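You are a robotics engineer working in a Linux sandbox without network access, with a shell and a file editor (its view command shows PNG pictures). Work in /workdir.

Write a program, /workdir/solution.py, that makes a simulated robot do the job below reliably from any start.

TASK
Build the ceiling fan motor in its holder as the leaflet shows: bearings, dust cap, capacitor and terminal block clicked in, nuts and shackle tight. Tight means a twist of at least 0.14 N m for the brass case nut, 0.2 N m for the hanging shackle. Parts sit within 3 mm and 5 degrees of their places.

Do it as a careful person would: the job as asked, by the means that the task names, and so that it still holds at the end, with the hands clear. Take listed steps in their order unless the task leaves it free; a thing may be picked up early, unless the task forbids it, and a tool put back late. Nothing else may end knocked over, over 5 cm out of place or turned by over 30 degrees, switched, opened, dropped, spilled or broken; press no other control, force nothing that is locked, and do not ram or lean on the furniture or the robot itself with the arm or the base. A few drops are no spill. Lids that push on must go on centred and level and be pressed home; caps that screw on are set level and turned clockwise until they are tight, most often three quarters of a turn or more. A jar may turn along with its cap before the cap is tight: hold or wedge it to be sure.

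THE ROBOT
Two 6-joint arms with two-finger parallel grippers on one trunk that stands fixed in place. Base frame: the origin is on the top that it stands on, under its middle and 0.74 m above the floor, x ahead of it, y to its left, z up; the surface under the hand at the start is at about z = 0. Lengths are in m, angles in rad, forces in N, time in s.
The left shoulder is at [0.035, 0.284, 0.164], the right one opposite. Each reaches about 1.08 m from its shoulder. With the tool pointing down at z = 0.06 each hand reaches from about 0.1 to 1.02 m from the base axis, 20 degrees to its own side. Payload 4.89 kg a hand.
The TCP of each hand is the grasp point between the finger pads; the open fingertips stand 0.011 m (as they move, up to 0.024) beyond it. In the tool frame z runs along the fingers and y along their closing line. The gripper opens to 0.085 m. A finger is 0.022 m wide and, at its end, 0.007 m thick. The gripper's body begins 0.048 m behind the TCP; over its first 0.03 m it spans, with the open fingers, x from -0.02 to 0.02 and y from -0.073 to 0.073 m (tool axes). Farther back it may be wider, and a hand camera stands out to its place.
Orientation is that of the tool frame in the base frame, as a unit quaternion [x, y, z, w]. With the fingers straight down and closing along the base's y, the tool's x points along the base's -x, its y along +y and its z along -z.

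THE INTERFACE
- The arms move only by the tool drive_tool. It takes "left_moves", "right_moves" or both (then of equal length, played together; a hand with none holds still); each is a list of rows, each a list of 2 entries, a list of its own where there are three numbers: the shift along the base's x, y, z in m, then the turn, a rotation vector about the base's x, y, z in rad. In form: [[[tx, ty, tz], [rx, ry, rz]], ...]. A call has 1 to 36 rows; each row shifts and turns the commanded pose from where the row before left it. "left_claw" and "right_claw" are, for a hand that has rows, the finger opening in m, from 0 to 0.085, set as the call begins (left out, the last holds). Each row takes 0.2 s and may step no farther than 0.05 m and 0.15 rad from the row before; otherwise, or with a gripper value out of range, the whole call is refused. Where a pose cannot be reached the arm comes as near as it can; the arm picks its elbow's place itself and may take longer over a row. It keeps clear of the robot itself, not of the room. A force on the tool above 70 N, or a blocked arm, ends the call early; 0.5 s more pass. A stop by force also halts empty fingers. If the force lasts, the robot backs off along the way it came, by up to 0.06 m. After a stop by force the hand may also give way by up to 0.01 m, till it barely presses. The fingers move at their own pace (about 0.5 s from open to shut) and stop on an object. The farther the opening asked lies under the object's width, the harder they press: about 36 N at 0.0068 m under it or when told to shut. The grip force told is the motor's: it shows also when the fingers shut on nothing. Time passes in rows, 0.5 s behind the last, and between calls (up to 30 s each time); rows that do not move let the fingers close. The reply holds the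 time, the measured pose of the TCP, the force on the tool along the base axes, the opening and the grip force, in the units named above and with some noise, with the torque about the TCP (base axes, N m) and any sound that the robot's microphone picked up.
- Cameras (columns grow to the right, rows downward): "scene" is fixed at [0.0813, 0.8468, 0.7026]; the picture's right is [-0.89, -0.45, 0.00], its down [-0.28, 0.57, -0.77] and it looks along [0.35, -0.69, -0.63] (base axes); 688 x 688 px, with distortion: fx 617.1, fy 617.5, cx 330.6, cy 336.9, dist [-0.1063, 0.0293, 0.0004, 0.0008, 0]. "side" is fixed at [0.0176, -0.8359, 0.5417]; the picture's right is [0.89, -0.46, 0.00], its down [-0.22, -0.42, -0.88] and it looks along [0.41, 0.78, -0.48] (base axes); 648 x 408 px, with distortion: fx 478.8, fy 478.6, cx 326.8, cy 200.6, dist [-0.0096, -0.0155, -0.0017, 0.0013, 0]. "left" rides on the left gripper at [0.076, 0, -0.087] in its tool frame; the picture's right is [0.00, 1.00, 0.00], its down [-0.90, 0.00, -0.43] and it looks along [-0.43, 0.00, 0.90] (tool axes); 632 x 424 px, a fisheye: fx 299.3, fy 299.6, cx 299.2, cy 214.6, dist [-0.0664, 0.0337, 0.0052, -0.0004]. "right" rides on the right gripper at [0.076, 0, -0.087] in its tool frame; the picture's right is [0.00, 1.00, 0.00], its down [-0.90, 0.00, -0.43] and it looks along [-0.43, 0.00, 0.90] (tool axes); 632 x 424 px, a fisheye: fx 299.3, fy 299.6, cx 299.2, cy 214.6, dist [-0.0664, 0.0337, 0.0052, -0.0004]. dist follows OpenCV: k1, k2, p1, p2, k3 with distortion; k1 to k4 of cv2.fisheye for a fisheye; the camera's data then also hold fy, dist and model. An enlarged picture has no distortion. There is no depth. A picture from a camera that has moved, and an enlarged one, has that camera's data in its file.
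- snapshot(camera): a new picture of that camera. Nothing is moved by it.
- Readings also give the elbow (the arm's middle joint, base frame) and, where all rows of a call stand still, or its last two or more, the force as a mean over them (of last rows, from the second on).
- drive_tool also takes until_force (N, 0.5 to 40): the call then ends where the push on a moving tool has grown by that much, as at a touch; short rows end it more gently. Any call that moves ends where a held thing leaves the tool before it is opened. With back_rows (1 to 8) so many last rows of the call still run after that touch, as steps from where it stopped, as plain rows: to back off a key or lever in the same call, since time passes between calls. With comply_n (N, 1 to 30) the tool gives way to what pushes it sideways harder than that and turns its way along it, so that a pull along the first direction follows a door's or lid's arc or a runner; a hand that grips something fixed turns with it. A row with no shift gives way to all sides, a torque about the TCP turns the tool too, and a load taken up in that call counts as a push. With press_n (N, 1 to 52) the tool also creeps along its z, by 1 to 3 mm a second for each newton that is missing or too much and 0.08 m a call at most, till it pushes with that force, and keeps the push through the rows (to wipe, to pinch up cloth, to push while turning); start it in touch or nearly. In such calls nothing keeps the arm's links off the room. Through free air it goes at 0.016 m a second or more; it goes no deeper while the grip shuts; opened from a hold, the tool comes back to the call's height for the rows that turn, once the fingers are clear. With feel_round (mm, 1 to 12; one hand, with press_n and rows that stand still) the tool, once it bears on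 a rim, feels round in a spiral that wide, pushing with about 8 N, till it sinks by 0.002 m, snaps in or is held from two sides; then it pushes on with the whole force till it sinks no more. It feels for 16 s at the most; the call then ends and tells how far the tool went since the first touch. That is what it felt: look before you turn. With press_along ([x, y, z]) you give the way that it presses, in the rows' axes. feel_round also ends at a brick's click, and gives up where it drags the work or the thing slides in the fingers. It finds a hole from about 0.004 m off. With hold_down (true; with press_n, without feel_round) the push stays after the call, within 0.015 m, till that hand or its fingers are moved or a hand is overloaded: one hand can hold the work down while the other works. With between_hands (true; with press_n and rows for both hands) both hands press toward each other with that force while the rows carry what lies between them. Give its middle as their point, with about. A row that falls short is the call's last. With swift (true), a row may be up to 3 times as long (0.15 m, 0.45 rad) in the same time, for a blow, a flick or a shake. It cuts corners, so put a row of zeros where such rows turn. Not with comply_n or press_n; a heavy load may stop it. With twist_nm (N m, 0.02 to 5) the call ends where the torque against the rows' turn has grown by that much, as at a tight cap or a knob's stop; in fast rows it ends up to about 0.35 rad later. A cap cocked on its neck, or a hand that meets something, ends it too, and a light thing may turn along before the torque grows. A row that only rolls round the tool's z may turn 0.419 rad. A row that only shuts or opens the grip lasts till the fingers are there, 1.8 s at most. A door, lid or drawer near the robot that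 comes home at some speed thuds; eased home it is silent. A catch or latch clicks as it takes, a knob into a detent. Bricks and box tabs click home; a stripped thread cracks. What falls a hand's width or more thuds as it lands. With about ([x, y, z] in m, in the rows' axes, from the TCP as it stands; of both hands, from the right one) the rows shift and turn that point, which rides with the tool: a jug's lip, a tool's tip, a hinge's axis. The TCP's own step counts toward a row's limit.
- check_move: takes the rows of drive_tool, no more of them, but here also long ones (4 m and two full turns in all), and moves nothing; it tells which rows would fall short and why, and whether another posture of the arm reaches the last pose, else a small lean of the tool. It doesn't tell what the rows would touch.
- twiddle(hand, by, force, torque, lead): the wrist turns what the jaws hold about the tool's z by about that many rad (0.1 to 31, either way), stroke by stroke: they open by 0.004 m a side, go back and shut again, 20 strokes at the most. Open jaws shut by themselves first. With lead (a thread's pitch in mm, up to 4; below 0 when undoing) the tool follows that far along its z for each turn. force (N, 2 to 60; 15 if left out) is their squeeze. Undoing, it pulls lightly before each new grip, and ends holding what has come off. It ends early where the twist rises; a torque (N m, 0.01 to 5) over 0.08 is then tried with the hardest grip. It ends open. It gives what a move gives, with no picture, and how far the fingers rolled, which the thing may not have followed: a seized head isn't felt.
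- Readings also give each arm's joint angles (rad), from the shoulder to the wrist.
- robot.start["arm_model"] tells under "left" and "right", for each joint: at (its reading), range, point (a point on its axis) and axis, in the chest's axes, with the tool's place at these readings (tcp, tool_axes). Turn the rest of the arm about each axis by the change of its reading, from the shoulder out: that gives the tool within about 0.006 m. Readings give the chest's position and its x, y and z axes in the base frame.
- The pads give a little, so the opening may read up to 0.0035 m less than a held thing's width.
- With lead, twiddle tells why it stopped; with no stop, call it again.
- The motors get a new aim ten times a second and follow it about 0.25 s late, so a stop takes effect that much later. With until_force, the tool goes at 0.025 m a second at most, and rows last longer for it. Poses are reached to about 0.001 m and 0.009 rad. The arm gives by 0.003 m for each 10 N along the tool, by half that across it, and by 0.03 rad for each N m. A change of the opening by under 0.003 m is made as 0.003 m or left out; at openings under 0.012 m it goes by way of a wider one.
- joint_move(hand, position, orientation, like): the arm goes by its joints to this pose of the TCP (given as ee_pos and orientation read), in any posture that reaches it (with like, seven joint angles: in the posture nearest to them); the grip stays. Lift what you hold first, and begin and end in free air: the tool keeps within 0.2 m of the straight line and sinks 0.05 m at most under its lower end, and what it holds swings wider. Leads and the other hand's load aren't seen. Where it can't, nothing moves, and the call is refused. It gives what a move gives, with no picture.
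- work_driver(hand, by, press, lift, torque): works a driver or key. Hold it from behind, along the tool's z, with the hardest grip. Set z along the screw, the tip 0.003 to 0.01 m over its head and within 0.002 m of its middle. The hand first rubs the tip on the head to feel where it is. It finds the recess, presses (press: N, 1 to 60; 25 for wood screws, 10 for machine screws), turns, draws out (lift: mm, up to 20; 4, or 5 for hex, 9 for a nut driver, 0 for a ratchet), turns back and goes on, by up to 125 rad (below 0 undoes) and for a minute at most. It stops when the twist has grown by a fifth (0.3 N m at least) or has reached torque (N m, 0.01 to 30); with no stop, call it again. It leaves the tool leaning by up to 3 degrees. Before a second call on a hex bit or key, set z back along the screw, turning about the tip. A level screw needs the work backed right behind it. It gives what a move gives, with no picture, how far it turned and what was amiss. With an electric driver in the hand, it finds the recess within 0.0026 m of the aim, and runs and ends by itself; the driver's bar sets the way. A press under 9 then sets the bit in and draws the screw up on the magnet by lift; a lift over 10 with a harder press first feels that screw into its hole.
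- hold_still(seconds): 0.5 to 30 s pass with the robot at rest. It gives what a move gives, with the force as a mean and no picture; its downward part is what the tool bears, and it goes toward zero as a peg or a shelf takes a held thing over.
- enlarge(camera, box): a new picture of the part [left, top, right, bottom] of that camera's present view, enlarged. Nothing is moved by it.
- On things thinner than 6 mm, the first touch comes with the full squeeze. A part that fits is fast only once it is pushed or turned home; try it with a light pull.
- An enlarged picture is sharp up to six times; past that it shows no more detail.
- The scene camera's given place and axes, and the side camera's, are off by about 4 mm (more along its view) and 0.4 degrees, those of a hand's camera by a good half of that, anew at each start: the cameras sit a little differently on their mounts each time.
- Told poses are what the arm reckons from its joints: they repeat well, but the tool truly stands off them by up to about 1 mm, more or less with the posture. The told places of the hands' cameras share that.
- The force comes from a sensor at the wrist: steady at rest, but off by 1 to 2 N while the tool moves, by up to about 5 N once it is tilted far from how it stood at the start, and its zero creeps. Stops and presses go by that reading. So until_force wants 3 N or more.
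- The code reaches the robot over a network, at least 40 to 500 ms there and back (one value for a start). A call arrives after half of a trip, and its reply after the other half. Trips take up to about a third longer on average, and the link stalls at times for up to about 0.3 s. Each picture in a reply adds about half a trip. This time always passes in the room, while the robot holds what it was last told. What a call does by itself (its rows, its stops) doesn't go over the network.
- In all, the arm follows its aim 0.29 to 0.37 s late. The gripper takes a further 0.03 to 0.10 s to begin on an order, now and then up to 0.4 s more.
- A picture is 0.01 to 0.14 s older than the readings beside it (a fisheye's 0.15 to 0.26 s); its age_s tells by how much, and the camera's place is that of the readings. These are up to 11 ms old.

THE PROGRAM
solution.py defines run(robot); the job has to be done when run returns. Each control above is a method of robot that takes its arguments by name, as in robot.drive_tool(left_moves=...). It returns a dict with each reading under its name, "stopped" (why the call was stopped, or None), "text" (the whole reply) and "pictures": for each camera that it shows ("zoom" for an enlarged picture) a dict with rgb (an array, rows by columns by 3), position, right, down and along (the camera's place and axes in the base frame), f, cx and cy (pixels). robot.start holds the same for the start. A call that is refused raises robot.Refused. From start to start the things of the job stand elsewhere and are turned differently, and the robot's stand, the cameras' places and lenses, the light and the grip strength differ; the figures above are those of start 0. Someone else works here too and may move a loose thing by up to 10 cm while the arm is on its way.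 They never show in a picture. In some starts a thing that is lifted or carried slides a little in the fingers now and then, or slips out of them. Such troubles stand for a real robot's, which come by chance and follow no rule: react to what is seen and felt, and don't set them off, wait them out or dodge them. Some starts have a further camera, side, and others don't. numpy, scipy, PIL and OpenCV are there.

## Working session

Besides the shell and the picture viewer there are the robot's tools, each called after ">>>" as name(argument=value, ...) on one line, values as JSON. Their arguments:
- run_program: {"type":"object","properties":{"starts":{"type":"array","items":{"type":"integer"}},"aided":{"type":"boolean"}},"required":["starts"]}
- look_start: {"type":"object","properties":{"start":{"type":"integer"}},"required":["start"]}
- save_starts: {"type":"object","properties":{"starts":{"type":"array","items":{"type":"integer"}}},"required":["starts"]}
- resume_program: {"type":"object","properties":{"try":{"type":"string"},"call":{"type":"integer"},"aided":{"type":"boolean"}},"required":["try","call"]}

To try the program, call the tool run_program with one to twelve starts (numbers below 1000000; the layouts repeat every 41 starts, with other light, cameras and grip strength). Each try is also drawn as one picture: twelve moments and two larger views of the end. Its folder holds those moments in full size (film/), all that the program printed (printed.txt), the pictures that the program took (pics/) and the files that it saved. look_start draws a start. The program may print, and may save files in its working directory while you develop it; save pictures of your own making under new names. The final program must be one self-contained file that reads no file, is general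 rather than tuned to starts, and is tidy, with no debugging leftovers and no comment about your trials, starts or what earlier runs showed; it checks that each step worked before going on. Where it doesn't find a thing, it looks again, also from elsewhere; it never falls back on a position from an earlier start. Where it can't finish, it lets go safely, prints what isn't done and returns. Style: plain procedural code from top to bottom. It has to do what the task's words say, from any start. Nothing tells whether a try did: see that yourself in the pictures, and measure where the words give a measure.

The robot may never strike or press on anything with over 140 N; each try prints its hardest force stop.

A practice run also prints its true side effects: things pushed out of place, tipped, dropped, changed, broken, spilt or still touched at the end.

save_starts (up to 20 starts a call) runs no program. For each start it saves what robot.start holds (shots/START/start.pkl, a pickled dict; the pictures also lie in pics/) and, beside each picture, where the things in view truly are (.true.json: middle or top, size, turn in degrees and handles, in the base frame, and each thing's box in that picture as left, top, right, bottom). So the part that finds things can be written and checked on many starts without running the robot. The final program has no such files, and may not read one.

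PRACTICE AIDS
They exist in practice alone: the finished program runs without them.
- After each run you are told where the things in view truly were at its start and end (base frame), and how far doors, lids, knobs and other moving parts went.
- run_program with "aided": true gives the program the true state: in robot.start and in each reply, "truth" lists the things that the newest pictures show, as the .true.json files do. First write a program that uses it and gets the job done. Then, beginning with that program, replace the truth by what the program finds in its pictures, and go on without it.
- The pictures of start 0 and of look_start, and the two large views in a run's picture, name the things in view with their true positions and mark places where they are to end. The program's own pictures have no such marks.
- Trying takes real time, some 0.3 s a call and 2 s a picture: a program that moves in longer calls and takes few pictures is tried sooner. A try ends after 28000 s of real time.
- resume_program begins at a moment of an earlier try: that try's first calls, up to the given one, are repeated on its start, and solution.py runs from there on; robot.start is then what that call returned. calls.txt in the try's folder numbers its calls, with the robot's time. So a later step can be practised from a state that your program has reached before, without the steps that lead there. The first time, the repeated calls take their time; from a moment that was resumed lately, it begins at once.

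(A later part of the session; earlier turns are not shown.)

```bash
cd /workdir; cat src/60_grip.py src/70_handle.py
```

```text
# ---------------------------------------------------------------- choosing a grip

# Of each part, in mm: half its width at the grip, the stretch of its height that the pads may touch and how low they
# may reach as it is fitted. Then in degrees the least, the best and the greatest lean of the hand for fitting it.
GRIPS = {'red bearing': (16, 0, 10, 5, (-30, 10, 50)),
         'rotor ring': (6.2, 3, 17, 9, (-30, 0, 30)),
         'stator': (4.9, 116, 148, 100, (-50, 0, 50)),
         'spacer': (10.7, 0, 14, 3, (-60, 40, 60)),
         'cover': (22, 25, 36.5, 26.5, (30, 40, 60)),
         'washer': (8, 0, 2, -4.5, (-20, 0, 30)),
         'nut': (9.9, 16, 28, 14, (0, 0, 0)),
         'blue bearing': (17.5, 0, 11, 5, (20, 40, 60)),
         'dust cap': (25, 0, 11, 1.5, (20, 40, 60)),
         'carrier plate': (9.4, 11, 27.8, 11.5, (0, 30, 60)),
         'terminal block': (15, 0, 11.5, 6, (-40, 0, 40)),
         'capacitor': (12.6, 18, 38, 18, (-50, 0, 50)),
         'sleeve': (9.4, 8, 27, 8, (0, 30, 60)),
         'canopy': (14.8, 56, 68, 57.5, (0, 30, 50)),
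         'shackle': (16.2, 32, 53, 28, (0, 0, 0))}
FINGER_ROOM = 0.004
STEEPEST = np.radians(62)


def stations(kind, T):
    """Where the part can be gripped: a frame whose y is the closing line, the width, and the length along z to touch."""
    half, low, high = np.array(GRIPS[kind][:3]) * MM
    middle, found = (low + high) / 2 * UP, []
    for yaw in range(0, 360, 90 if kind in ('terminal block', 'shackle') else 15):
        R = rot(np.radians(yaw) * UP)
        width = {'terminal block': 0.0154, 'shackle': 0.0266}.get(kind, 2 * half) if yaw % 180 else 2 * half
        for out in (0.0537, -0.0537) if kind == 'rotor ring' else (0,):
            found.append((frame(middle + out * R[:, 1], R), width, high - low))
    if abs(T[2, 2]) < 0.5 and kind in ('nut', 'spacer', 'sleeve', 'capacitor', 'shackle'):
        length, up = W['shapes'][kind]['height'], unit(T[2, :3] * [1, 1, 0])
        found += [(frame(length / 2 * UP, np.c_[cross(way, up), way, up]), length, 0.01) for way in (UP, -UP)]
    return found


def seat_pads(S, width, length, lean, floors, aside):
    """The tool's pose on the part that gives the pads the best touch at a station, and the length of that touch.

    floors: planes (normal, height) in the part's frame that the pads stay above. aside: where on the pads it lies."""
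    R, tip = S[:3, :3] @ downward(0, lean), finger_reach(width)
    x, z = (grid.ravel() * MM for grid in np.meshgrid([aside / MM] if aside else np.arange(-12, 12.1), np.arange(-15, 40, 0.5)))
    corners = box_corners(hand_boxes(width + 2 * FINGER_ROOM, width)[:2]).reshape(-1, 3)
    along = np.linspace(-0.5, 0.5, 25) * length
    across, depth = x[:, None] + along * np.sin(lean), tip - z[:, None] + along * np.cos(lean)
    touching = (abs(across) < 0.0095) * (depth > 0.0025) * (depth < 0.0355)
    for normal, height in floors:
        n = normal @ R
        touching *= ((corners @ n).min() - x * n[0] - z * n[2] + normal @ S[:3, 3] > height - 1e-5)[:, None]
    firm = length * np.mean(touching * np.minimum(1, 0.3 + depth / 0.008), 1)
    i = np.argmax((firm - 0.2 * abs(x) + 0.02 * z + 1) * (firm > 0))
    return frame(S[:3, 3] - R @ (x[i], 0, z[i]), R), length * touching[i].mean()


def neighbours(thing, gap):
    """The loose parts within this gap of the thing, the nearest first."""
    tree = cKDTree(cloud_of(thing))
    gaps = [(tree.query(cloud_of(other))[0].min(), other) for other in W['things'] if other.get('loose') and other is not thing]
    return [other for distance, other in sorted(gaps, key=lambda item: item[0]) if distance < gap]


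def crowd_round(thing):
    """The parts near the thing that could be moved aside."""
    return [other for other in neighbours(thing, 0.05) if other['kind'] != 'washer']


def corner_grips(washer):
    """Grips on a washer that lies flat on something: the pads' lower corners come down on that and pinch it at its widest.

    The hand leans far, unless it lacks the room and nothing can be moved aside."""
    T, grips = frame(middle_of(washer) - 0.001 * UP), []
    for yaw, lean in product(np.radians(range(0, 360, 15)), (55, 45) if crowd_round(washer) else (55, 45, 35, 20)):
        R, corner = downward(yaw, np.radians(lean)), (lean - 15) / 30 * MM * level(yaw) + 0.0015 * UP
        grips.append(dict(cost=6 - lean / 10 + 10 * abs(washer['T'][:3, 2] @ R[:, 1]), T=T, width=0.016, lean=lean, corner=True,
                          G=frame(corner - R @ (-0.011, 0, finger_reach(0.016)), R)))
    return grips


def grips_on(thing, fitting, thorough):
    """Grips on the part as it lies, each with a cost. With fitting, only those with which it can be fitted.

    With thorough, also those that take it with the pads' edges or high up."""
    kind, grips = thing['kind'], []
    floor, (least, best, most) = GRIPS[kind][3] * MM, GRIPS[kind][4]
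    ground = max(0.001, cloud_of(thing)[:, 2].min() + (floor if kind == 'washer' else 0.0015))
    rises, asides = ((0, 0.005, 0.0115), (0, -0.005, 0.005, -0.008, 0.008)) if thorough else ((0, 0.005), (0,))
    if kind == 'washer':
        rises, asides = (0, 0.0055), (-0.004,) if fitting else (0, -0.004, 0.004, -0.007, 0.007)
        grips += corner_grips(thing) if not fitting and abs(thing['T'][2, 2]) > 0.93 else []
    flipped = turned(thing['T'], thing['T'][:3, 0] * np.pi, middle_of(thing))
    for T in (thing['T'], flipped) if kind in REVERSIBLE else (thing['T'],):
        seats = {}
        for S, width, length in stations(kind, T):
            slope, lengthwise = abs(T[2, :3] @ S[:3, 1]), S[2, 2] < 0.9
            for lean in range(least, most + 1, 10) if fitting else range(-170, 181, 10):
                steep = np.pi - tilt_of(T[:3, :3] @ S[:3, :3] @ downward(0, np.radians(lean)))
                if steep > STEEPEST or slope > 0.6 or (fitting and (lengthwise or (kind == 'shackle' and width > 0.03))):
                    continue
                for rise, aside in product(rises, asides):
                    floors = [(T[2, :3], ground + rise - T[2, 3])]
                    floors += [(UP, floor if fitting else min(floor, 0.0015))] * (abs(lean) < 62 and not lengthwise)
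                    key = (lean, rise, aside, width, *np.round(T[2, :3] @ S[:3, :3], 2))
                    if key not in seats:
                        G, touch = seat_pads(S, width, length, np.radians(lean), floors, aside)
                        seats[key] = inverse(S) @ G, touch
                    G, touch = seats[key]
                    if touch > min(0.002, 0.4 * length) and not (grips and np.allclose(grips[-1]['G'], S @ G)):
                        cost = 0.3 * steep ** 2 + 2 * slope + 20 * rise + 30 * abs(aside) + 0.004 / (touch + 0.002)
                        grips.append(dict(cost=cost + 0.01 * abs(lean - best) * fitting, T=T, S=S, G=S @ G, width=width, lean=lean))
    return grips


def boxes_for(grip):
    return hand_boxes(grip['width'] + 2 * FINGER_ROOM, grip['width'])


def hover_height(thing, T, width):
    """How far the hand has to rise from its grip for the fingertips to be well above the part."""
    tips = moved(T, box_corners(hand_boxes(width)[:2]))[..., 2].min()
    return max(cloud_of(thing)[:, 2].max() - tips + 0.012, 0.03)


def crowding(room):
    """The cost of having so little room."""
    return np.inf if room < 0.0007 else 0.0015 / room


def hand_cost(T, boxes, around):
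    """The cost, for its lack of room, of the hand's coming straight down to this pose."""
    cost = 0
    for z in (0, 0.012, 0.03):
        if cost < np.inf:
            cost = max(cost, crowding(room_at(shifted(T, z * UP), boxes, around, most=0.01)))
    return cost


def arm_cost(hand, T, boxes, around, rise):
    """The cost, for its lack of room, of the arm's taking this pose and rising from it."""
    room = 0.012
    for z in (0, rise, rise / 2):
        q = joints_for(hand, shifted(T, z * UP))
        room = min(room, arm_room(hand, shifted(T, z * UP), boxes, around) or 0)
        if room < 0.002:
            return np.inf
        room = min(room, 0.05 * min(*(q - JOINT_LOW), *(JOINT_HIGH - q)))
    return np.inf if room < 0.002 else 0.004 / room - 0.004 / 0.012


def best_goal(hand, grip, goals, around):
    """Of the (cost, pose) goals for the part the one that suits this grip best: (cost, pose of the tool)."""
    boxes, options, best = boxes_for(grip), [], (np.inf, None)
    for cost, goal in goals:
        T = goal @ grip['G']
        q = joints_for(hand, T)
        if q is not None:
            options.append((cost + 0.1 * abs(q[5]) + 0.1 * abs(q[4] - np.pi / 2), T))
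    for cost, T in sorted(options, key=lambda option: option[0]):
        if cost + crowding(0.008) < best[0]:
            cost += hand_cost(T, boxes, around)
            cost += arm_cost(hand, T, boxes, around, 0.09) if cost < best[0] else 0
            if cost < best[0]:
                best = (cost, T)
    return best


def misses_like(T):
    """How often a grip with about this pose of the tool has gone wrong."""
    return sum(norm((T - M)[:3, 3]) < 0.02 and T[:3, 2] @ M[:3, 2] > 0.9 and abs(T[:3, 1] @ M[:3, 1]) > 0.85 for M in W['misses'])


def plan_grip(thing, goals_for, fitting, thorough=False):
    """The best hand and grip to take the part from where it lies to one of its goals; None if there is none."""
    arounds = {(hand, park): scene(hand, [thing], park) for hand in HANDS for park in range(len(PARKS))}
    own, costs = np.float32(thinned(form_of(thing)['cloud'], 1500).T), hand_costs(middle_of(thing))
    options = [(grip['cost'] + missed + costs[hand] + 0.3 * (W['parked'][OTHER[hand]] != park), hand, park, grip)
               for grip in grips_on(thing, fitting, thorough) for missed in [misses_like(grip['T'] @ grip['G'])]
               for hand, park in arounds]
    ends, best = {}, dict(cost=np.inf)
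    for cost, hand, park, grip in sorted(options, key=lambda option: option[0]):
        G, T, boxes, around = grip['G'], grip['T'] @ grip['G'], boxes_for(grip), arounds[hand, park]
        key = (hand, park, *np.round(np.r_[inverse(G)[:3, 3] * 10, G[2, :3], G[0, :3] * (thing['kind'] in KEYED)], 3))
        if cost + grip.get('crowding', 0.15) + ends.get(key, (0.3,))[0] >= best['cost']:
            continue
        if 'crowding' not in grip:
            nearly_shut = hand_boxes(grip['width'] + 2 * FINGER_ROOM, grip['width'] + 0.003)
            grip['crowding'] = hand_cost(T, boxes, around) if hand_gap(G, nearly_shut, own, 0.002) > 0.0005 else np.inf
        cost += grip['crowding']
        cost += arm_cost(hand, T, boxes, around, hover_height(thing, T, grip['width'])) if cost < best['cost'] else 0
        if cost < best['cost']:
            if key not in ends:
                ends[key] = best_goal(hand, grip, goals_for(hand, grip, around), around)
            if cost + ends[key][0] < best['cost']:
                best = dict(grip, hand=hand, park=park, goal=ends[key][1] @ inverse(G), cost=cost + ends[key][0])
    return best if 'hand' in best else None


def free_spots(thing):
    """For each hand the places on the bench with the most room for setting the part down."""
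    tree, spots = cKDTree(scene('right', [thing])['points'][:2].T), {}
    grid = np.array([(x, y, 0) for x in np.arange(0.2, 0.63, 0.015) for y in np.arange(-0.5, 0.45, 0.015)])
    grid = grid[[within_reach('part', spot + (0.06, 0, 0)) and within_reach('part', spot - (0, 0.05, 0))
                 and spot[0] < W['wall'] - 0.09 and all(norm(spot - bad) > 0.06 for bad in W['awkward']) for spot in grid]]
    room, edge = tree.query(grid[:, :2])[0] - form_of(thing)['size'], W['case']['T'][1, 3] + BENCH_SIDES[0]
    for hand in HANDS:
        reach = norm((grid * MIRROR[hand] - SHOULDER)[:, :2])
        cost = (0.015 / np.clip(room, 1e-4, 0.06) + 5 * np.maximum(0, abs(reach - 0.48) - 0.12) + 0.5 * norm(grid - middle_of(thing))
                + 3 * np.maximum(0, (grid * MIRROR[hand])[:, 1] - 0.1) + 6 * np.maximum(0, edge + 0.16 - grid[:, 1]))
        spots[hand] = []
        for i in np.argsort(cost):
            if len(spots[hand]) < 3 and room[i] > 0.012 and all(norm(grid[i] - spot) > 0.06 for _, spot in spots[hand]):
                spots[hand].append((cost[i], grid[i]))
    return spots


def plan_perch(washer):
    """A plan to set a washer back on the tray's rail, where the pads can reach below it."""
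    goals = [(0, frame(spot, rot(np.radians(yaw) * UP))) for spot in W['perches'] for yaw in range(0, 360, 15)
             if all(norm(middle_of(other) - spot) > 0.02 for other in known('washer') if other is not washer)]
    return plan_grip(washer, lambda *_: goals, False)


def plan_move(thing):
    """A plan to set the part down at a free place: upright, or else on its side so that it can be stood up next."""
    kind, spots, boxes = thing['kind'], free_spots(thing), hand_boxes(0.04)
    places = {}
    for hand in HANDS:
        around = scene(hand, [thing], 0)
        places[hand] = [(cost, spot, R) for cost, spot in spots[hand] for R in rest_axes(UPRIGHT, 360, 30)]
        for cost, spot, R in list(places[hand]) if len(KINDS[kind][3]) > 1 else ():
            T = frame(spot + R @ (0.025, 0, 0.025), R @ downward(0, -0.6))
            if hand_cost(T, boxes, around) + arm_cost(hand, T, boxes, around, 0.05) < 0.4 and norm(spot - middle_of(thing)) > 0.02:
                places[hand] += [(cost + 3, spot, R @ rot(ON_SIDE) @ rot(turn * UP)) for turn in (0, np.pi)]

    def goals_for(hand, grip, around):
        S = grip['S'][:3, :3]
        roll = rot(-heading(S[:, 0] if S[2, 2] > 0.9 else S[:, 2]) * UP)
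        return [(cost, resting(kind, R @ roll, spot)) for cost, spot, R in places[hand]
                if (R @ roll @ grip['G'][:3, :3])[2, 2] < -np.cos(STEEPEST) and abs(R[2] @ roll @ S[:, 1]) < 0.1]

    return plan_grip(thing, goals_for, False) or plan_grip(thing, goals_for, False, True)


# ---------------------------------------------------------------- picking up and setting down

def lower(hand, T, force=5, step=0.002):
    """Lowers the tool to the pose, or till it meets something. Tells how far above the pose it has ended."""
    glide(hand, T, step, until_force=force)
    return tool(hand)[2, 3] - T[2, 3]


def rise(hand, height, **options):
    return glide(hand, shifted(W['aim'][hand], height * UP), 0.012, **options)


def set_fingers(hand, width):
    drive(hand, [], claw=width, wait=4)


def shut_on(hand, kind, plan):
    """Grips a part: a washer gently, lest it flips, and the rubber sleeve so lightly that it stays round."""
    width = plan['width']
    if kind == 'sleeve':
        for squeeze in (0.0012, 0.0016, 0.002):
            set_fingers(hand, width + FINGER_ROOM)
            set_fingers(hand, width - squeeze)
            log('sleeve', mm(squeeze), mm(opening(hand)), grip_force(hand))
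            if grip_force(hand) > 1.8:
                break
    else:
        for claw in (0.012,) if 'corner' in plan else (0.0175, 0.0135) if kind == 'washer' else (0,):
            set_fingers(hand, claw)


def gripping(hand, kind, width, give):
    """Tells whether the fingers stand on a part of this width, or of up to give less."""
    return -give < opening(hand) - width < 0.0028 and (grip_force(hand) > 4 or kind == 'sleeve')


def holding(hand):
    """Makes sure that the part is still between the fingers."""
    thing = W['held'][hand]
    if thing['slipped'] or not gripping(hand, thing['kind'], thing['width'], 0.0025):
        raise Missing(f"the {thing['kind']} has left the fingers")


def look_again(hand, thing):
    """Makes sure, from just above it, that the part still lies as it was measured."""
    form = form_of(thing)
    pics = [screened(photo(hand, middle_of(thing), form['size'] + 0.01), thing)]
    here, best = (fit(form, T, pics, (1, 1, 0.2, 0.3, 0.3, 2), reaches=(1, 0.7, 0.5, 0.35))
                  for T in (thing['T'], search(form, [thing['T']], pics, 0.008, 0.5 * MM)[0][1]))
    scores = [match(form, T, pics, alone=False) for T in (here, best)]
    log('hover', thing['kind'], pics[0].get('name'), np.round(scores, 2), 'here', mm(here[:3, 3] - thing['T'][:3, 3]), deg(rotvec(here[:3, :3] @ thing['T'][:3, :3].T)), 'best', mm(best[:3, 3] - thing['T'][:3, 3]))
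    T = best if scores[1] > scores[0] + 0.12 else here
    if max(scores) < 0.3 or apart(T, thing['T'])[0] > 0.0035:
        raise Missing(f"the {thing['kind']} has been moved")
    thing['T'] = T


def pick_up(thing, plan):
    hand, wide = plan['hand'], plan['width'] + 2 * FINGER_ROOM
    thing['T'] = plan['T']
    height = hover_height(thing, thing['T'] @ plan['G'], plan['width'])
    make_way(hand, plan['park'])
    travel(hand, shifted(thing['T'] @ plan['G'], height * UP), claw=wide, wait=2)
    look_again(hand, thing)
    grasp = thing['T'] @ plan['G']
    heights = [height, *np.arange(height - 0.002, 0.01, -0.004), 0.008, 0.006, 0.004, 0.002, 0]
    if drive(hand, [shifted(grasp, z * UP) for z in heights], until_force=6) and apart(tool(hand), grasp)[0] > 0.002:
        rise(hand, height)
        raise Missing(f"the fingers met something at the {thing['kind']}")
    settle(hand, grasp)
    if 'corner' in plan:
        down = lower(hand, shifted(grasp, -0.005 * UP), 3.5, 0.0007) - 0.005
        grasp, plan['G'] = shifted(grasp, down * UP), shifted(plan['G'], down * UP)
        log('corner', plan['lean'], 'down', mm(down))
    off = moved(inverse(tool(hand)), grasp[:3, 3])
    shut_on(hand, thing['kind'], plan)
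    log('gripped', mm(off), 'width', mm(opening(hand)), mm(plan['width']), W['reading'][hand + '_grasp_force'], force_on(hand))
    if not gripping(hand, thing['kind'], plan['width'], 0.007):
        set_fingers(hand, wide)
        rise(hand, height)
        raise Missing(f"the fingers missed the {thing['kind']}")
    taken = shifted(inverse(plan['G']), 0.5 * off * (1, 0, 1))
    thing.update(taken=taken, grip=taken, width=opening(hand), wide=wide, slipped=False)
    W['held'][hand] = thing
    rise(hand, 0.045, wait=1)
    holding(hand)


def look_in_hand(hand):
    """Measures how the part sits in the fingers. Tells whether it has slid or turned in them since it was taken."""
    thing = W['held'][hand]
    holding(hand)
    form, T, closing = form_of(thing), tool(hand) @ thing['taken'], tool(hand)[:3, 1]
    middle = moved(T, form['middle'])
    pic = photo(hand, middle, form['size'] + 0.012)
    ray = unit(middle - pic['eye'])
    axes = np.c_[unit(cross(closing, ray)), closing, unit(ray - closing * (ray @ closing))]
    large, reaches = form['size'] > 0.04, (1.5, 1, 0.7, 0.5, 0.35, 0.25)

    def merit(S):
        return evidence(form, S, pic) * (1 - 0.5 * apart(S, T)[1])

    F = fit(form, T, [pic], (1, 2, 0.3 if large else 0.03, 0.3, 0.5 if large else 0.1, 0.3), axes, reaches)
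    poses = [shifted(turned(T, angle * closing, middle), -drop * UP)
             for angle in np.radians(np.arange(-30, 31, 3)) for drop in (-0.003, 0, 0.003, 0.006, 0.01)]
    slid = max((fit(form, S, [pic], (2, 2, 1 if large else 0.2, 1, 3, 1), axes, reaches)
                for _, S in search(form, poses, [pic], 0.003, 0.5 * MM)[:8]), key=merit)
    log('in hand', pic['name'], round(match(form, T, [pic]), 2), *[(round(match(form, S, [pic]), 2), round(merit(S)), mm((moved(S, form['middle']) - middle) @ tool(hand)[:3, :3]), deg(rotvec(S[:3, :3] @ T[:3, :3].T) @ tool(hand)[:3, :3])) for S in (F, slid)])
    if match(form, slid, [pic]) > match(form, F, [pic]) + 0.1 and merit(slid) > max(0., 1.2 * merit(F)):
        F = slid
    if thing['kind'] == 'sleeve' and match(form, F, [pic]) < 0.3:
        thing['slipped'] = True
        holding(hand)
    thing['grip'] = inverse(tool(hand)) @ (turned_to_marks('holes', F, [pic], 5) if thing['kind'] == 'cover' else F)
    return F is slid or match(form, F, [pic]) < 0.25


def carrying(hand, T):
    """The pose of the tool that puts the part it holds at this pose."""
    return T @ inverse(W['held'][hand]['grip'])


def let_go(hand):
    """Opens the fingers and notes where the part is."""
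    thing = W['held'].pop(hand)
    thing['T'] = tool(hand) @ thing['grip']
    set_fingers(hand, thing['wide'])
    return thing


def within_room(hand, goals):
    """Of the (cost, pose) goals for the held part the best that the hand has room for; None if there is none."""
    thing = W['held'][hand]
    T = best_goal(hand, dict(G=inverse(thing['grip']), width=thing['width']), goals, scene(hand))[1]
    return None if T is None else T @ thing['grip']


def landing(hand, T):
    """The pose T for setting the held part down or, if the hand has no room there, one turned from it or at a free place.

    None if there is no such pose."""
    thing = W['held'][hand]
    middle, shifts = moved(T, form_of(thing)['middle']), [(0, np.zeros(3))]
    if thing['kind'] not in ('washer', 'stator'):
        foot = np.r_[middle[:2], moved(T, form_of(thing)['cloud'])[:, 2].min()]
        shifts += [(2 + cost, spot - foot) for cost, spot in free_spots(thing)[hand]]
    return within_room(hand, [(cost + 4 * abs(yaw), shifted(turned(T, yaw * UP, middle), shift))
                              for cost, shift in shifts for yaw in np.arange(-3, 3.1, 0.5)])


def set_down(hand, T):
    """Sets the held part down at the pose T, or near it if it has slid in the fingers."""
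    thing = W['held'][hand]
    travel(hand, carrying(hand, shifted(T, 0.03 * UP)))
    slid = look_in_hand(hand)
    if slid:
        place = landing(hand, T)
        T, thing['grip'] = (T, thing['taken']) if place is None else (place, thing['grip'])
        travel(hand, carrying(hand, shifted(T, 0.03 * UP)))
    if lower(hand, carrying(hand, shifted(T, (0.014 if slid else 0.006) * UP)), 5, 0.003) > 0.002:
        W['things'].append(dict(kind='lump', T=frame(moved(T, form_of(thing)['middle']) * (1, 1, 0))))
        raise Trouble('something lies in the way')
    lower(hand, carrying(hand, shifted(T, -0.004 * UP)), 3.5, 0.001)
    log('set down', mm(tool(hand)[2, 3] - carrying(hand, T)[2, 3]))
    let_go(hand)
    thing.update(T=T, sure=False)
    rise(hand, hover_height(thing, tool(hand), thing['wide']))
```

```bash
cd /workdir; cat src/90_job.py; cat dev/lg.sh dev/sum.sh
```

```text
# ---------------------------------------------------------------- the job

PARTS = ['red bearing', 'rotor ring', 'stator', 'spacer', 'cover', 'washer', 'washer', 'washer', 'nut', 'nut', 'nut',
         'blue bearing', 'dust cap', 'carrier plate', 'terminal block', 'capacitor', 'sleeve', 'canopy', 'shackle']


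def plan_fit(thing, target):
    """A plan to take the part from where it lies straight onto its target; None if there is none."""
    kind = thing['kind']
    goals = [seat(kind, target, FITS[kind][4], yaw) for yaw in yaws_for(kind)]

    def goals_for(hand, grip, around):
        if kind in THREADS:
            return [(3 / (0.1 + sum(window(hand, goal @ grip['G'], grip['width'], around))), goal) for goal in goals[::2]]
        return [(0, goal) for goal in goals]

    return plan_grip(thing, goals_for, True)


def burdens(thing):
    """The loose parts that lie or lean on the thing."""
    tree, top = cKDTree(cloud_of(thing)[:, :2]), middle_of(thing)[2]
    return [other for other in neighbours(thing, 0.006) if cloud_of(other)[:, 2].min() > top - 0.004
            and tree.query(middle_of(other)[:2])[0] < 0.012
            or 0.2 < abs(other['T'][2, 2]) < 0.98 and cloud_of(other)[:, 2].max() > cloud_of(thing)[:, 2].max()]


def move_away(thing):
    """Sets a part down where it is free. Tells whether there was a way to."""
    plan = plan_perch(thing) if thing['kind'] == 'washer' else plan_move(thing)
    if plan:
        log('move', thing['kind'], [plan[k] for k in ('hand', 'park', 'lean')], round(plan['cost'], 2), mm(plan['goal'][:3, 3]))
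        W['misses'].append(plan['T'] @ plan['G'])
        pick_up(thing, plan)
        set_down(plan['hand'], plan['goal'])
        W['misses'].pop()
    return plan is not None


def bring(kind):
    """Puts the next part of this kind in its place, after clearing it and standing it up if need be. Gives the part."""
    for _ in range(6):
        thing, target = locate(kind), target_for(kind)
        thing['chosen'] = 2
        log('located', kind, DEV['n'] - 1, round(thing['score'], 2), mm(middle_of(thing)), deg(tilt_of(thing['T'])))
        if any(confirmed(other, other['kind']) and any(other is burden for burden in burdens(thing)) and move_away(other)
               for other in neighbours(thing, 0.006)):
            continue
        plan = plan_fit(thing, target)
        if plan:
            break
        if tilt_of(thing['T']) < 0.1:
            W['awkward'].append(middle_of(thing))
        if not move_away(thing) and not any(confirmed(other, other['kind']) and move_away(other) for other in crowd_round(thing)):
            thing['chosen'] = -2
            raise Trouble(f'the fingers have no room at the {kind}')
    else:
        raise Trouble(f'the {kind} cannot be stood up')
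    hand, yaw = plan['hand'], heading((inverse(target['T']) @ plan['goal'])[:3, 0])
    log('plan', [plan[k] for k in ('hand', 'park', 'lean')], round(plan['cost'], 2), deg(yaw))
    W['misses'].append(plan['T'] @ plan['G'])
    make_way(hand, plan['park'])
    take_aim(hand, seat(kind, target, FITS[kind][1], yaw) @ plan['G'], target)
    pick_up(thing, plan)
    W['heard'] = False
    thing.update(home=seat(kind, target, FITS[kind][5], yaw), hold=seat(kind, target, FITS[kind][4], yaw) @ plan['G'],
                 plan=plan, fast=False, returns=0)
    insert(hand, kind, target, yaw)
    W['misses'].pop()
    checkpoint(kind.split()[0] + '_in')
    return thing


def come_back(thing):
    """Takes the open hand back to where it let go of the part."""
    hand, T = thing['plan']['hand'], thing['hold']
    thing['returns'] += 1
    make_way(hand, thing['plan']['park'])
    travel(hand, lookouts(hand, T)[1], claw=thing['wide'])
    if thing['kind'] == 'nut' and lower(hand, T, 6) > 0.002:
        raise Trouble('the fingers met something at the nut')


def fit_part(kind):
    """Fits the next part of this kind. If one is in its place already from an attempt before, goes on with that."""
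    thing = next((thing for thing in known(kind) if thing.get('loose') and 'home' in thing), None)
    state = 'gone'
    if thing:
        thing['T'] = thing['home']
        state = verdict(thing, close_ups(thing, form_of(thing)['size'] + 0.012))
        log('second look', state)
    if state != 'home' or not thing['fast']:
        if state != 'gone' and (kind in THREADS or kind in CLICKS and (state == 'home' or thing['returns'] < 2)):
            come_back(thing)
        else:
            if thing:
                del thing['home']
            thing = bring(kind)
        make_fast(thing['plan']['hand'], thing)
        if step_back(thing['plan']['hand'], thing) != 'home':
            raise Trouble(f'the {kind} does not sit in its place')
    thing['loose'] = False
    print(f'The {kind} is fitted' + (f", tight at {thing['twist']:.2f} N m." if kind in THREADS else '.'))


def back_off(hand):
    """Lifts the hand, with what it holds, straight up till it is clear of things. Tells whether it was held back."""
    boxes, around, held = hand_boxes(opening(hand)), scene(hand), W['held'].get(hand)
    W['aim'][hand], load = tool(hand), load_of(hand)
    for height in np.arange(0, 0.2, 0.01):
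        T = shifted(W['aim'][hand], height * UP)
        if room_at(T, boxes, around, load) > 0.015 or arm_room(hand, T, boxes, around) is None:
            break
    heavy = held and held['kind'] in ('rotor ring', 'stator')
    return bool(height and (rise(hand, 0.003) or glide(hand, T, 0.004, until_force=25 if heavy else 10)))


def put_back(hand):
    """Sets what the hand holds down where it came from, or else lets it go on whatever is below."""
    thing = W['held'][hand]
    try:
        thing['grip'] = thing['taken']
        place = landing(hand, thing['T'])
        set_down(hand, thing['T'] if place is None else place)
    except Missing:
        raise
    except Trouble:
        lower(hand, shifted(tool(hand), -0.25 * UP), 5, 0.004)
        let_go(hand)
        back_off(hand)


def recover():
    """After a step that went wrong: frees the hands, puts back what they still hold and looks for what they dropped."""
    for hand in HANDS:
        thing = W['held'].get(hand)
        try:
            if thing:
                holding(hand)
            if back_off(hand) and thing:
                holding(hand)
                let_go(hand)
                back_off(hand)
            elif thing:
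                thing.pop('home', None)
                put_back(hand)
        except Missing:
            spot = (tool(hand) @ W['held'].pop(hand)['grip'])[:3, 3]
            set_fingers(hand, thing['wide'])
            back_off(hand)
            if 'home' not in thing or norm((spot - thing['home'][:3, 3])[:2]) > 0.02:
                look_near(thing, spot)


def persist(tries, step, *arguments):
    """Does a step, and does it anew if it goes wrong."""
    for _ in range(tries):
        try:
            return step(*arguments)
        except Trouble as trouble:
            reason = str(trouble)
            print(f'A step went wrong: {reason}.')
            log('TROUBLE', trouble)
            recover()
            checkpoint('recovered')
    raise Lost(reason)


def survey():
    find_holder()
    add_found(PARTS, survey_pictures())


def survey_again():
    """Finds all loose parts anew."""
    pics = survey_pictures()
    W['things'] = [thing for thing in W['things'] if not thing.get('loose') or 'home' in thing]
    add_found([kind for index, kind in enumerate(PARTS) if len(known(kind)) <= PARTS[:index].count(kind)], pics)


def unfitted():
    return [kind for index, kind in enumerate(PARTS) if len(fitted(kind)) <= PARTS[:index].count(kind)]


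def withdraw():
    for hand in HANDS:
        make_way(hand, 0)


def run(robot):
    begin(robot)
    try:
        persist(3, survey)
        for kind in PARTS:
            try:
                persist(4, fit_part, kind)
            except Lost:
                persist(2, survey_again)
                persist(4, fit_part, kind)
    except (Lost, Trouble) as reason:
        print(f"Stopped, because {reason}. Not fitted: {', '.join(unfitted())}.")
    else:
        print('The motor is built.')
    try:
        persist(2, withdraw)
    except (Lost, Trouble) as reason:
        print(f'The hands are not parked, because {reason}.')
#!/bin/bash
# lg.sh dir from to [width]: log lines between two call numbers
awk -v a=$2 -v b=$3 '{n=substr($1,2)+0} /^\[/ && n>=a && n<=b' /workdir/runs/$1/log.txt | grep -v "checkpoint\|   slid" | sed 's/; the commanded pose is now the measured one//; s/drive_tool //; s/, /,/g' | cut -c1-${4:-190}
#!/bin/bash
for d in $(ls -d /workdir/runs/$1_start* | sort -V); do echo "== $(basename $d) $(grep checkpoint $d/log.txt | tail -1 | sed 's/== checkpoint//') $(grep -h 'unfitted\|survey lacks' $d/log.txt | sed 's/.*s\] //' | tr '\n' ' ') pops $(grep -c 'pop' $d/log.txt) thuds $(grep -c thud $d/log.txt)"; grep -h "TROUBLE\|GAVE UP\|BUG\|FATAL" $d/log.txt | sed 's/TROUBLE //; s/the //g; s/ [0-9]*s\]/]/; s/hand stopped on its way: stopped in row [0-9]* ([a-z]* hand)//' | cut -c1-60 | awk '{printf "%s; ", $0}' | cut -c1-700; echo; done
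```

```bash
cd /workdir; cat src/50_look.py
```

```text
# ---------------------------------------------------------------- looking round

SEARCH_ORDER = [['cover'], ['canopy'], ['stator'], ['rotor ring'], ['carrier plate'],
                ['blue bearing', 'red bearing', 'dust cap'], ['washer'],
                ['capacitor', 'shackle', 'terminal block', 'sleeve', 'spacer', 'nut']]
KEYED = ('cover', 'carrier plate', 'terminal block', 'shackle')
PIECE_OF = {'shaft': ('stator',), 'stud': ('case',), 'stud in washer': ('case', 'washer')}
REVERSIBLE = ('red bearing', 'blue bearing', 'spacer', 'sleeve', 'washer')


def begin(robot):
    W.clear()
    W.update(robot=robot, reading=robot.start, shapes=build_shapes(), things=[], held={}, bench={}, aim={}, lens={},
             pictured={}, misread={}, mount={}, offset={}, parked={}, last_seen=np.zeros(3), heard=False,
             misses=[], awkward=[], perches=[], layers={}, taken=0, surroundings=np.array([[2., 0, 0]]), wall=0.64)
    for hand in HANDS:
        W['misread'][hand], W['mount'][hand], W['offset'][hand], W['parked'][hand] = [], np.eye(4), np.zeros(3), None
        W['lens'][hand] = (robot.start if hand in robot.start['pictures'] else call('snapshot', camera=hand))['pictures'][hand]
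        note_camera(hand, W['lens'][hand])


def measure_bench(hand, pics):
    tone = np.vstack([tones(pic['rgb'][::4, ::4]).reshape(-1, 3) for pic in pics])
    W['bench'][hand] = np.median(tone[(tone[:, 1] > 0.1) & (tone[:, 2] > 0.1)], 0)
    W['layers'].clear()


def from_above(hand, x, y):
    """A wide picture of the bench round this place, in a list that is empty if the hand cannot get there."""
    leans = (0.35, 0.55, 0.15) if x < 0.33 else (0., 0.2, 0.4)
    poses = [view_pose(downward(np.pi + yaw, lean), np.array([x - 0.07 * (lean == 0), y, z]), 0, 0)
             for z in (0.41, 0.37) for yaw in (0, 0.5, -0.5) for lean in leans]
    return [photo(hand, (x, y, 0), 0.2)] if first_free(hand, poses) else []


def spot_case(hand):
    """Finds the case roughly."""
    for x, y in ((0.36, -0.03), (0.42, 0.1), (0.42, -0.15)):
        for pic in from_above(hand, x, y):
            measure_bench(hand, [pic])
            W.pop('case', None)
            for thing in find(['case'], [pic], []):
                if thing['score'] > 0.45:
                    return dict(thing, T=frame(thing['T'][:3, 3] * (1, 1, 0), rot(heading(thing['T'][:3, 0]) * UP)))
    raise Trouble('the case is nowhere to be seen')


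def find_holder():
    """Finds the case in its holder, and measures on it the cameras' mounts and how the two arms' readings differ."""
    cases = {}
    for hand in HANDS:
        if W['aim'][hand][0, 3] > 0.5:
            glide(hand, shifted(W['aim'][hand], (0.5 - W['aim'][hand][0, 3], 0, 0.02)), 0.03)
    for hand in HANDS:
        make_way(hand, 1)
        W['case'] = spot_case(hand)
        W['surroundings'], W['wall'] = surroundings(), W['case']['T'][0, 3] + WALL
        middle, pics = W['case']['T'][:3, 3] + 0.03 * UP, []
        for height, yaw in ((0.21, 0), (0.1, 0), (0.1, 2.2), (0.1, -2.2), (0.21, -1.6), (0.21, 1.6)):
            if first_free(hand, [frame(middle + height * UP, downward(np.pi + yaw * share)) for share in (1, 0.8, 0.6, 0.4)]):
                pics.append(photo(hand, middle, 0.092))
        if len(pics) < 4:
            raise Trouble(f'the {hand} hand cannot get round the case')
        cases[hand] = measure_mount(hand, pics)
    middle = np.mean([T[:3, 3] for T in cases.values()], 0) * [1, 1, 0]
    for hand in HANDS:
        W['offset'][hand] = W['offset'][hand] + middle - cases[hand][:3, 3]
        W['aim'][hand] = shifted(W['aim'][hand], middle - cases[hand][:3, 3])
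    W['case']['T'] = frame(middle, rot(np.mean([heading(T[:3, 0]) for T in cases.values()]) * UP))
    W['things'] = [W['case'], dict(kind='holder', T=W['case']['T'])]


def survey_places():
    """Each hand's places for pictures from above that together show the whole bench."""
    x, y, _ = W['case']['T'][:3, 3]
    return [(hand, ahead, y + columns[i]) for hand, columns in (('left', (0.05, 0.3)), ('right', (-0.17, -0.4)))
            for ahead, i in ((0.22, 0), (x + 0.15, 0), (x + 0.2, 1), (0.27, 1))]


def survey_pictures():
    pics = []
    for hand in HANDS[::-1]:
        make_way(hand, 1)
        taken = [pic for place in survey_places() if place[0] == hand for pic in from_above(*place)]
        measure_bench(hand, taken)
        pics += taken
    return pics


def note_stand(stator):
    """Notes the wooden stand that a stator hides beneath it."""
    W['things'] = [thing for thing in W['things'] if thing['kind'] != 'stand']
    W['things'].append(dict(kind='stand', T=frame(stator['T'][:3, 3] * (1, 1, 0))))


def add_found(wanted, pics):
    """Looks for the wanted kinds in the pictures and notes them as loose parts."""
    for group in SEARCH_ORDER:
        if group == ['washer'] and not known('tray'):
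            washers = find(['washer'] * 2, pics, W['things'])
            W['things'] += find(['tray'], pics, W['things'] + washers) + find(['stand'], pics, W['things'])
            if known('stator') and not known('stand'):
                note_stand(known('stator')[0])
        W['things'] += [dict(thing, loose=True) for thing in find([kind for kind in wanted if kind in group], pics, W['things'])]


def known(kind):
    return [thing for thing in W['things'] if thing['kind'] == kind]


def forget(thing):
    W['things'] = [other for other in W['things'] if other is not thing]


def screened(pic, thing):
    """The picture, with the other things that hide some of this one noted as its screens."""
    points, screens = thinned(cloud_of(thing), 60), pic['screens'][:1]
    for other in W['things']:
        near = norm(middle_of(other) - middle_of(thing)) < form_of(other)['size'] + form_of(thing)['size'] + 0.06
        if near and other is not thing and other['kind'] not in PIECE_OF.get(thing['kind'], ()):
            faces = moved(other['T'], form_of(other)['faces'])
            if hidden(pic['eye'], points + 0.001 * UP, faces).mean() > 0.03:
                screens = screens + [faces]
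    return dict(pic, screens=screens)


def unobstructed(eye, thing):
    """The share of the thing that no other thing hides from there."""
    points, share = thinned(cloud_of(thing), 30) + 0.002 * UP, 1.
    line = np.linspace(middle_of(thing), eye, 12)
    for other in W['things']:
        if other is not thing and norm(line - middle_of(other)).min() < form_of(other)['size'] + form_of(thing)['size']:
            share -= hidden(moved(inverse(other['T']), eye), moved(inverse(other['T']), points), form_of(other)['faces']).mean()
    return share


def hand_costs(point):
    """How far it goes against the grain to use each hand at this point."""
    return {hand: 3 * max(0., point[1] * MIRROR[hand][1] + 0.03) + 0.15 * (W['parked'][hand] is not None) for hand in HANDS}


def close_ups(thing, size):
    """Two pictures of the thing from near by, from directions that differ."""
    point, boxes, costs = middle_of(thing), hand_boxes(0.085), hand_costs(middle_of(thing))
    options = []
    for side, park, yaw in product(HANDS, range(len(PARKS)), np.arange(12) * np.pi / 6):
        away = abs(rotvec(downward(yaw) @ tool(side)[:3, :3].T)[2])
        away += 8 * abs(thing['T'][:3, 2] @ level(yaw + np.pi / 2)) ** 2 * (thing['kind'] == 'capacitor')
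        cost = costs[side] + 0.3 * (W['parked'][OTHER[side]] != park) + 0.1 * away
        for lean, far in product((0, 0.3, 0.55, 0.8), (0, 0.07, 0.14)):
            slants = (lean * 0.6 - 0.08, lean * 0.3 + 0.5)
            options += [(cost + lean + 12 * far + extra, side, park, yaw, lean, far, np.add(slants, shift))
                        for extra, shift in ((0, (0, 0)), (0.7, (0.3, 0.2)), (0.7, (0, -0.2)))]
    arounds = {(side, park): scene(side, park=park) for side in HANDS for park in range(len(PARKS))}
    best = (np.inf,)
    for cost, side, park, yaw, lean, far, slants in sorted(options, key=lambda option: option[0]):
        if cost > best[0]:
            break
        poses = [view_pose(downward(yaw, lean), point, 0.185 + 0.8 * size + far, slant) for slant in slants]
        around = arounds[side, park]
        if all(arm_room(side, T, boxes, around) is not None and room_at(T, boxes, around) > 0.02 for T in poses):
            cost += 2 * sum(1 - unobstructed(moved(T, CAMERA_AT), thing) for T in poses)
            best = min(best, (cost, side, park, poses), key=lambda item: item[0])
    if best[0] == np.inf:
        raise Trouble(f"no view of the {thing['kind']}")
    _, side, park, poses = best
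    make_way(side, park)
    pics = []
    for T in poses:
        travel(side, T, claw=0.085)
        pics.append(photo(side, point, size))
    return pics


def leaning_axes(kind):
    """All ways a part may lie or lean, some 15 degrees apart."""
    tips = [np.zeros(3)] + [level(a * 2 * np.pi / n) * angle for angle, n in ((0.27, 6), (0.55, 12), (0.8, 12)) for a in range(n)]
    kept, round_part = [], kind not in ('shackle', 'terminal block', 'carrier plate')
    ways = KINDS[kind][3] + [(ON_SIDE, 360, 0)] * (kind == 'canopy')
    for i, tip in enumerate(tips if round_part else tips[:7]):
        for way, period, _ in ways if round_part or i == 0 else ways[:1]:
            for R in rest_axes(way, period):
                R = rot(tip) @ R
                nearest = max((abs(R[:, 2] @ K[:, 2]) if kind in REVERSIBLE else R[:, 2] @ K[:, 2] for K in kept), default=0)
                if not round_part or nearest < 0.975:
                    kept.append(R)
    return kept


def best_pose(kind, axes, middle, pics, reach, tries):
    """The best match in the pictures of a part with one of these axes, round the middle: (score, pose)."""
    form = W['shapes']['mirroring washer' if kind == 'washer' else kind]
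    poses = [frame(middle - R @ form['middle'], R) for R in axes]
    best, coarse = (-1, None), 2.5 if form['size'] > 0.04 and len(axes) > 3 else 1
    for _, T in search(form, poses, pics, reach, 0.8 * coarse * MM, np.arange(-14, 15, 2) * MM)[:tries]:
        for scale in sorted({coarse, 1}, reverse=True):
            T = search(form, [T], pics, 2 * scale * MM, 0.5 * scale * MM, np.arange(-3, 4) * scale * MM)[0][1]
            T = fit(form, T, pics, (2, 2, 2, 6, 6, 6), reaches=scale * np.array([1.5, 1, 0.7, 0.5, 0.35, 0.25]))
        best = max(best, (match(form, T, pics), T), key=lambda item: item[0])
    return best


def strays(kind, pics):
    """Matches for a part that leans or lies on top of things, at places where the pictures agree that its paint gathers."""
    spread, (x, y, _) = KINDS[kind][1] * MM, on_level(pics[0], np.array(pics[0]['rgb'].shape[:2]) / 2, 0)
    grid = np.moveaxis(np.mgrid[x - 0.2:x + 0.2:0.003, y - 0.2:y + 0.2:0.003, 0.008:0.14:0.018], 0, -1)
    cue = np.sort([map_coordinates(paint_cue(kind, pic, open_view(pic, [], False))[0], (project(pic, grid).T[::-1] - 1.5) / 4,
                                   order=1).T for pic in pics], 0)[:2].mean(0)
    small, span = W['shapes'][kind]['size'] < 0.04, int(spread / 0.002) + 3
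    peaks = (cue == maximum_filter(cue, (span, span, 5 if small else 1))) & (cue > 0.02)
    spots, axes, found = grid[peaks][np.argsort(-cue[peaks])], leaning_axes(kind), []
    for spot in [spot for spot in spots if within_reach(kind, spot)][:20 if small else 8]:
        views = [pic for pic in pics if in_view(pic, spot, 20)]
        if len(views) > 1:
            score, T = best_pose(kind, axes, spot, views, 0.004 + spread, 3)
            found.append(dict(kind=kind, T=T, score=score))
    return found


def lay_flat(thing, pics):
    """Puts a part that was measured as lying nearly flat on something exactly so."""
    form, T = form_of(thing), thing['T']
    ups = [rot(way)[2] * sign for way, _, _ in KINDS[thing['kind']][3] for sign in (1, -1)]
    if thing['kind'] not in KEYED and len(ups) > 2:
        ups.append(unit(T[2, :3] * (1, 1, 0)))
    up = max(ups, key=lambda up: up @ T[2, :3])
    if up @ T[2, :3] > np.cos(0.07):
        T = turned(T, swing(T[:3, :3] @ up, UP), middle_of(thing))
        low = (form['cloud'] @ up).min() + T[2, 3]
        others = [other for other in W['things'] if other is not thing]
        drop = min((z - low for z in supports(middle_of(thing), others)), key=abs)
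        T = shifted(T, drop * UP * (abs(drop) < 0.0025))
        thing['T'] = fit(form, T, pics, (1, 1, 0.02, 0.02, 0.02, 2), reaches=(0.7, 0.5, 0.35, 0.25))


def turned_to_marks(marks, T, pics, span):
    """The pose turned about its own axis, by up to span degrees, to where the pictures show its holes or studs."""
    form = W['shapes'][marks]
    poses = [T @ frame(R=rot(angle * UP)) for angle in np.radians(np.arange(-span, span + 0.1, 0.5))]
    T = max(poses, key=lambda T: sum(match_map(form, T, pic, shrink_for(pic, T, 0.7 * MM), 0)[0, 0] for pic in pics))
    return fit(form, T, pics, (0.01, 0.01, 0.01, 0.01, 0.01, 1), T[:3, :3], reaches=(0.7, 0.5, 0.35))


def red_end_first(T, pics):
    """The capacitor's pose, or that pose end for end, whichever has its red end where the pictures show it."""
    form = W['shapes']['capacitor']

    def merit(T):
        redness = 0
        for pic in pics:
            uv, paint, area = painted(form, T, pic, 2000)
            red = paint == list(PAINTS).index('copper')
            if red.any():
                redness += slide_sum(layer(pic, 1, 'copper'), uv[red], area[red, None], 1, 0)[0, 0] - 0.5 * area[red].sum()
        return match(form, T, pics) + redness / (20 * MM) ** 2

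    return max((T, fit(form, T @ frame(38 * MM * UP, rot(ON_HEAD)), pics, (1, 1, 1, 2, 2, 2))), key=merit)


def inspect(thing):
    """Measures a loose part's pose, and its kind, from near by. Tells whether it was there."""
    kind, middle, small = thing['kind'], middle_of(thing), form_of(thing)['size'] < 0.04
    pics = close_ups(thing, form_of(thing)['size'] + 0.016)
    pics = [screened(pic, thing) if small else pic for pic in pics]
    axes = [rot([0, 0, yaw]) @ thing['T'][:3, :3] for yaw in (0, -0.15, 0.15)]
    score, T = best_pose(kind, axes, middle, pics, 0.01, 2)
    if score < (0.72 if small else 0.6):
        for other in ('nut', 'spacer') if kind in ('nut', 'spacer') else (kind,):
            rival = best_pose(other, leaning_axes(other), middle, pics, 0.012, 6)
            if rival[0] > score + 0.02:
                (score, T), kind = rival, other
    if score < (0.55 if kind == 'washer' else 0.42):
        return False
    if kind != thing['kind']:
        doubles = [other for other in W['things'] if other.get('loose') and other['kind'] == kind and not other.get('sure')]
        if doubles:
            min(doubles, key=lambda other: other['score'])['kind'] = thing['kind']
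    thing.update(kind=kind, T=red_end_first(T, pics) if kind == 'capacitor' else T, score=score, sure=True)
    lay_flat(thing, pics)
    if kind == 'cover':
        thing['T'] = turned_to_marks('holes', thing['T'], pics, 60)
    if kind == 'stator' and ON_STAND / 2 < thing['T'][2, 3] < 2 * ON_STAND and tilt_of(thing['T']) < 0.1:
        note_stand(thing)
    for tray in known('tray') if kind == 'washer' else ():
        across, _, height = moved(inverse(tray['T']), middle_of(thing)) / MM - (RAIL, 0, 0)
        if abs(across) < 8 and 18 < height < 24:
            tray['T'] = tray['T'] @ frame((across * MM, 0, 0))
            W['perches'].append(middle_of(thing) - 0.001 * UP)
    return True


def place_over(spot):
    """The hand and the place for a picture from above that shows the spot."""
    return min(HANDS, key=hand_costs(spot).get), max(spot[0], 0.22), spot[1]


def look_near(thing, spot):
    """Forgets where a part was that has dropped or been moved, and looks for it round the spot."""
    forget(thing)
    W['last_seen'], (hand, x, y) = spot, place_over(spot)
    make_way(hand, 1)
    pics = from_above(hand, x, y)
    for found in find([thing['kind']], pics, W['things']) if pics else ():
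        log('found near', found['kind'], round(found['score'], 2), mm(middle_of(found)))
        W['things'] += [dict(found, loose=True, chosen=1)] * (found['score'] > 0.5)


def confirmed(thing, kind):
    """Inspects a part, and looks for it if it is not there. Tells whether it is there and of this kind."""
    if not inspect(thing):
        look_near(thing, middle_of(thing))
        return False
    return thing['kind'] == kind


def accounted_for(thing):
    """Tells whether another small part is known to be where this one seems to be."""
    return any(other is not thing and norm(middle_of(other) - middle_of(thing)) < 0.35 * form_of(other)['size'] < 0.014
               for other in W['things'])


def sightings(kind):
    """Matches for a part from all over the bench, from where it was last seen outwards. The doubtful ones come last."""
    near, doubtful = W['last_seen'], []
    places = sorted(survey_places(), key=lambda place: norm(near[:2] - place[1:]))
    for hand, x, y in [place_over(near)] + places:
        make_way(hand, 1)
        pics = [pic for ahead, aside in ((0, 0), (0.07, 0.06), (0.07, -0.06)) for pic in from_above(hand, x + ahead, y + aside)]
        for thing in sorted(find([kind], pics, W['things']) + strays(kind, pics) if pics else [], key=lambda thing: -thing['score']):
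            if thing['score'] > 0.5 and not accounted_for(thing):
                yield thing
            elif thing['score'] > 0.3 and not accounted_for(thing):
                doubtful.append(thing)
    yield from sorted(doubtful, key=lambda thing: -thing['score'])[:12]


def locate(kind):
    """A loose part of this kind, measured from near by. If none is where it was, the bench is searched again."""
    for _ in range(4):
        loose = [thing for thing in known(kind) if thing.get('loose')]
        if loose:
            thing = max(loose, key=lambda thing: thing['score'] + (thing['T'][2, 2] > 0.95) + thing.get('chosen', 0))
            if confirmed(thing, kind):
                return thing
    tried = []
    for thing in sightings(kind):
        if all(norm(middle_of(thing) - spot) > 0.008 for spot in tried):
            log('found again', kind, round(thing['score'], 2), mm(middle_of(thing)), deg(tilt_of(thing['T'])))
            tried.append(middle_of(thing))
            thing['loose'] = True
            W['things'].append(thing)
            if not inspect(thing) or accounted_for(thing):
                forget(thing)
            elif thing['kind'] == kind:
                return thing
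    raise Lost(f'the {kind} cannot be found')
```

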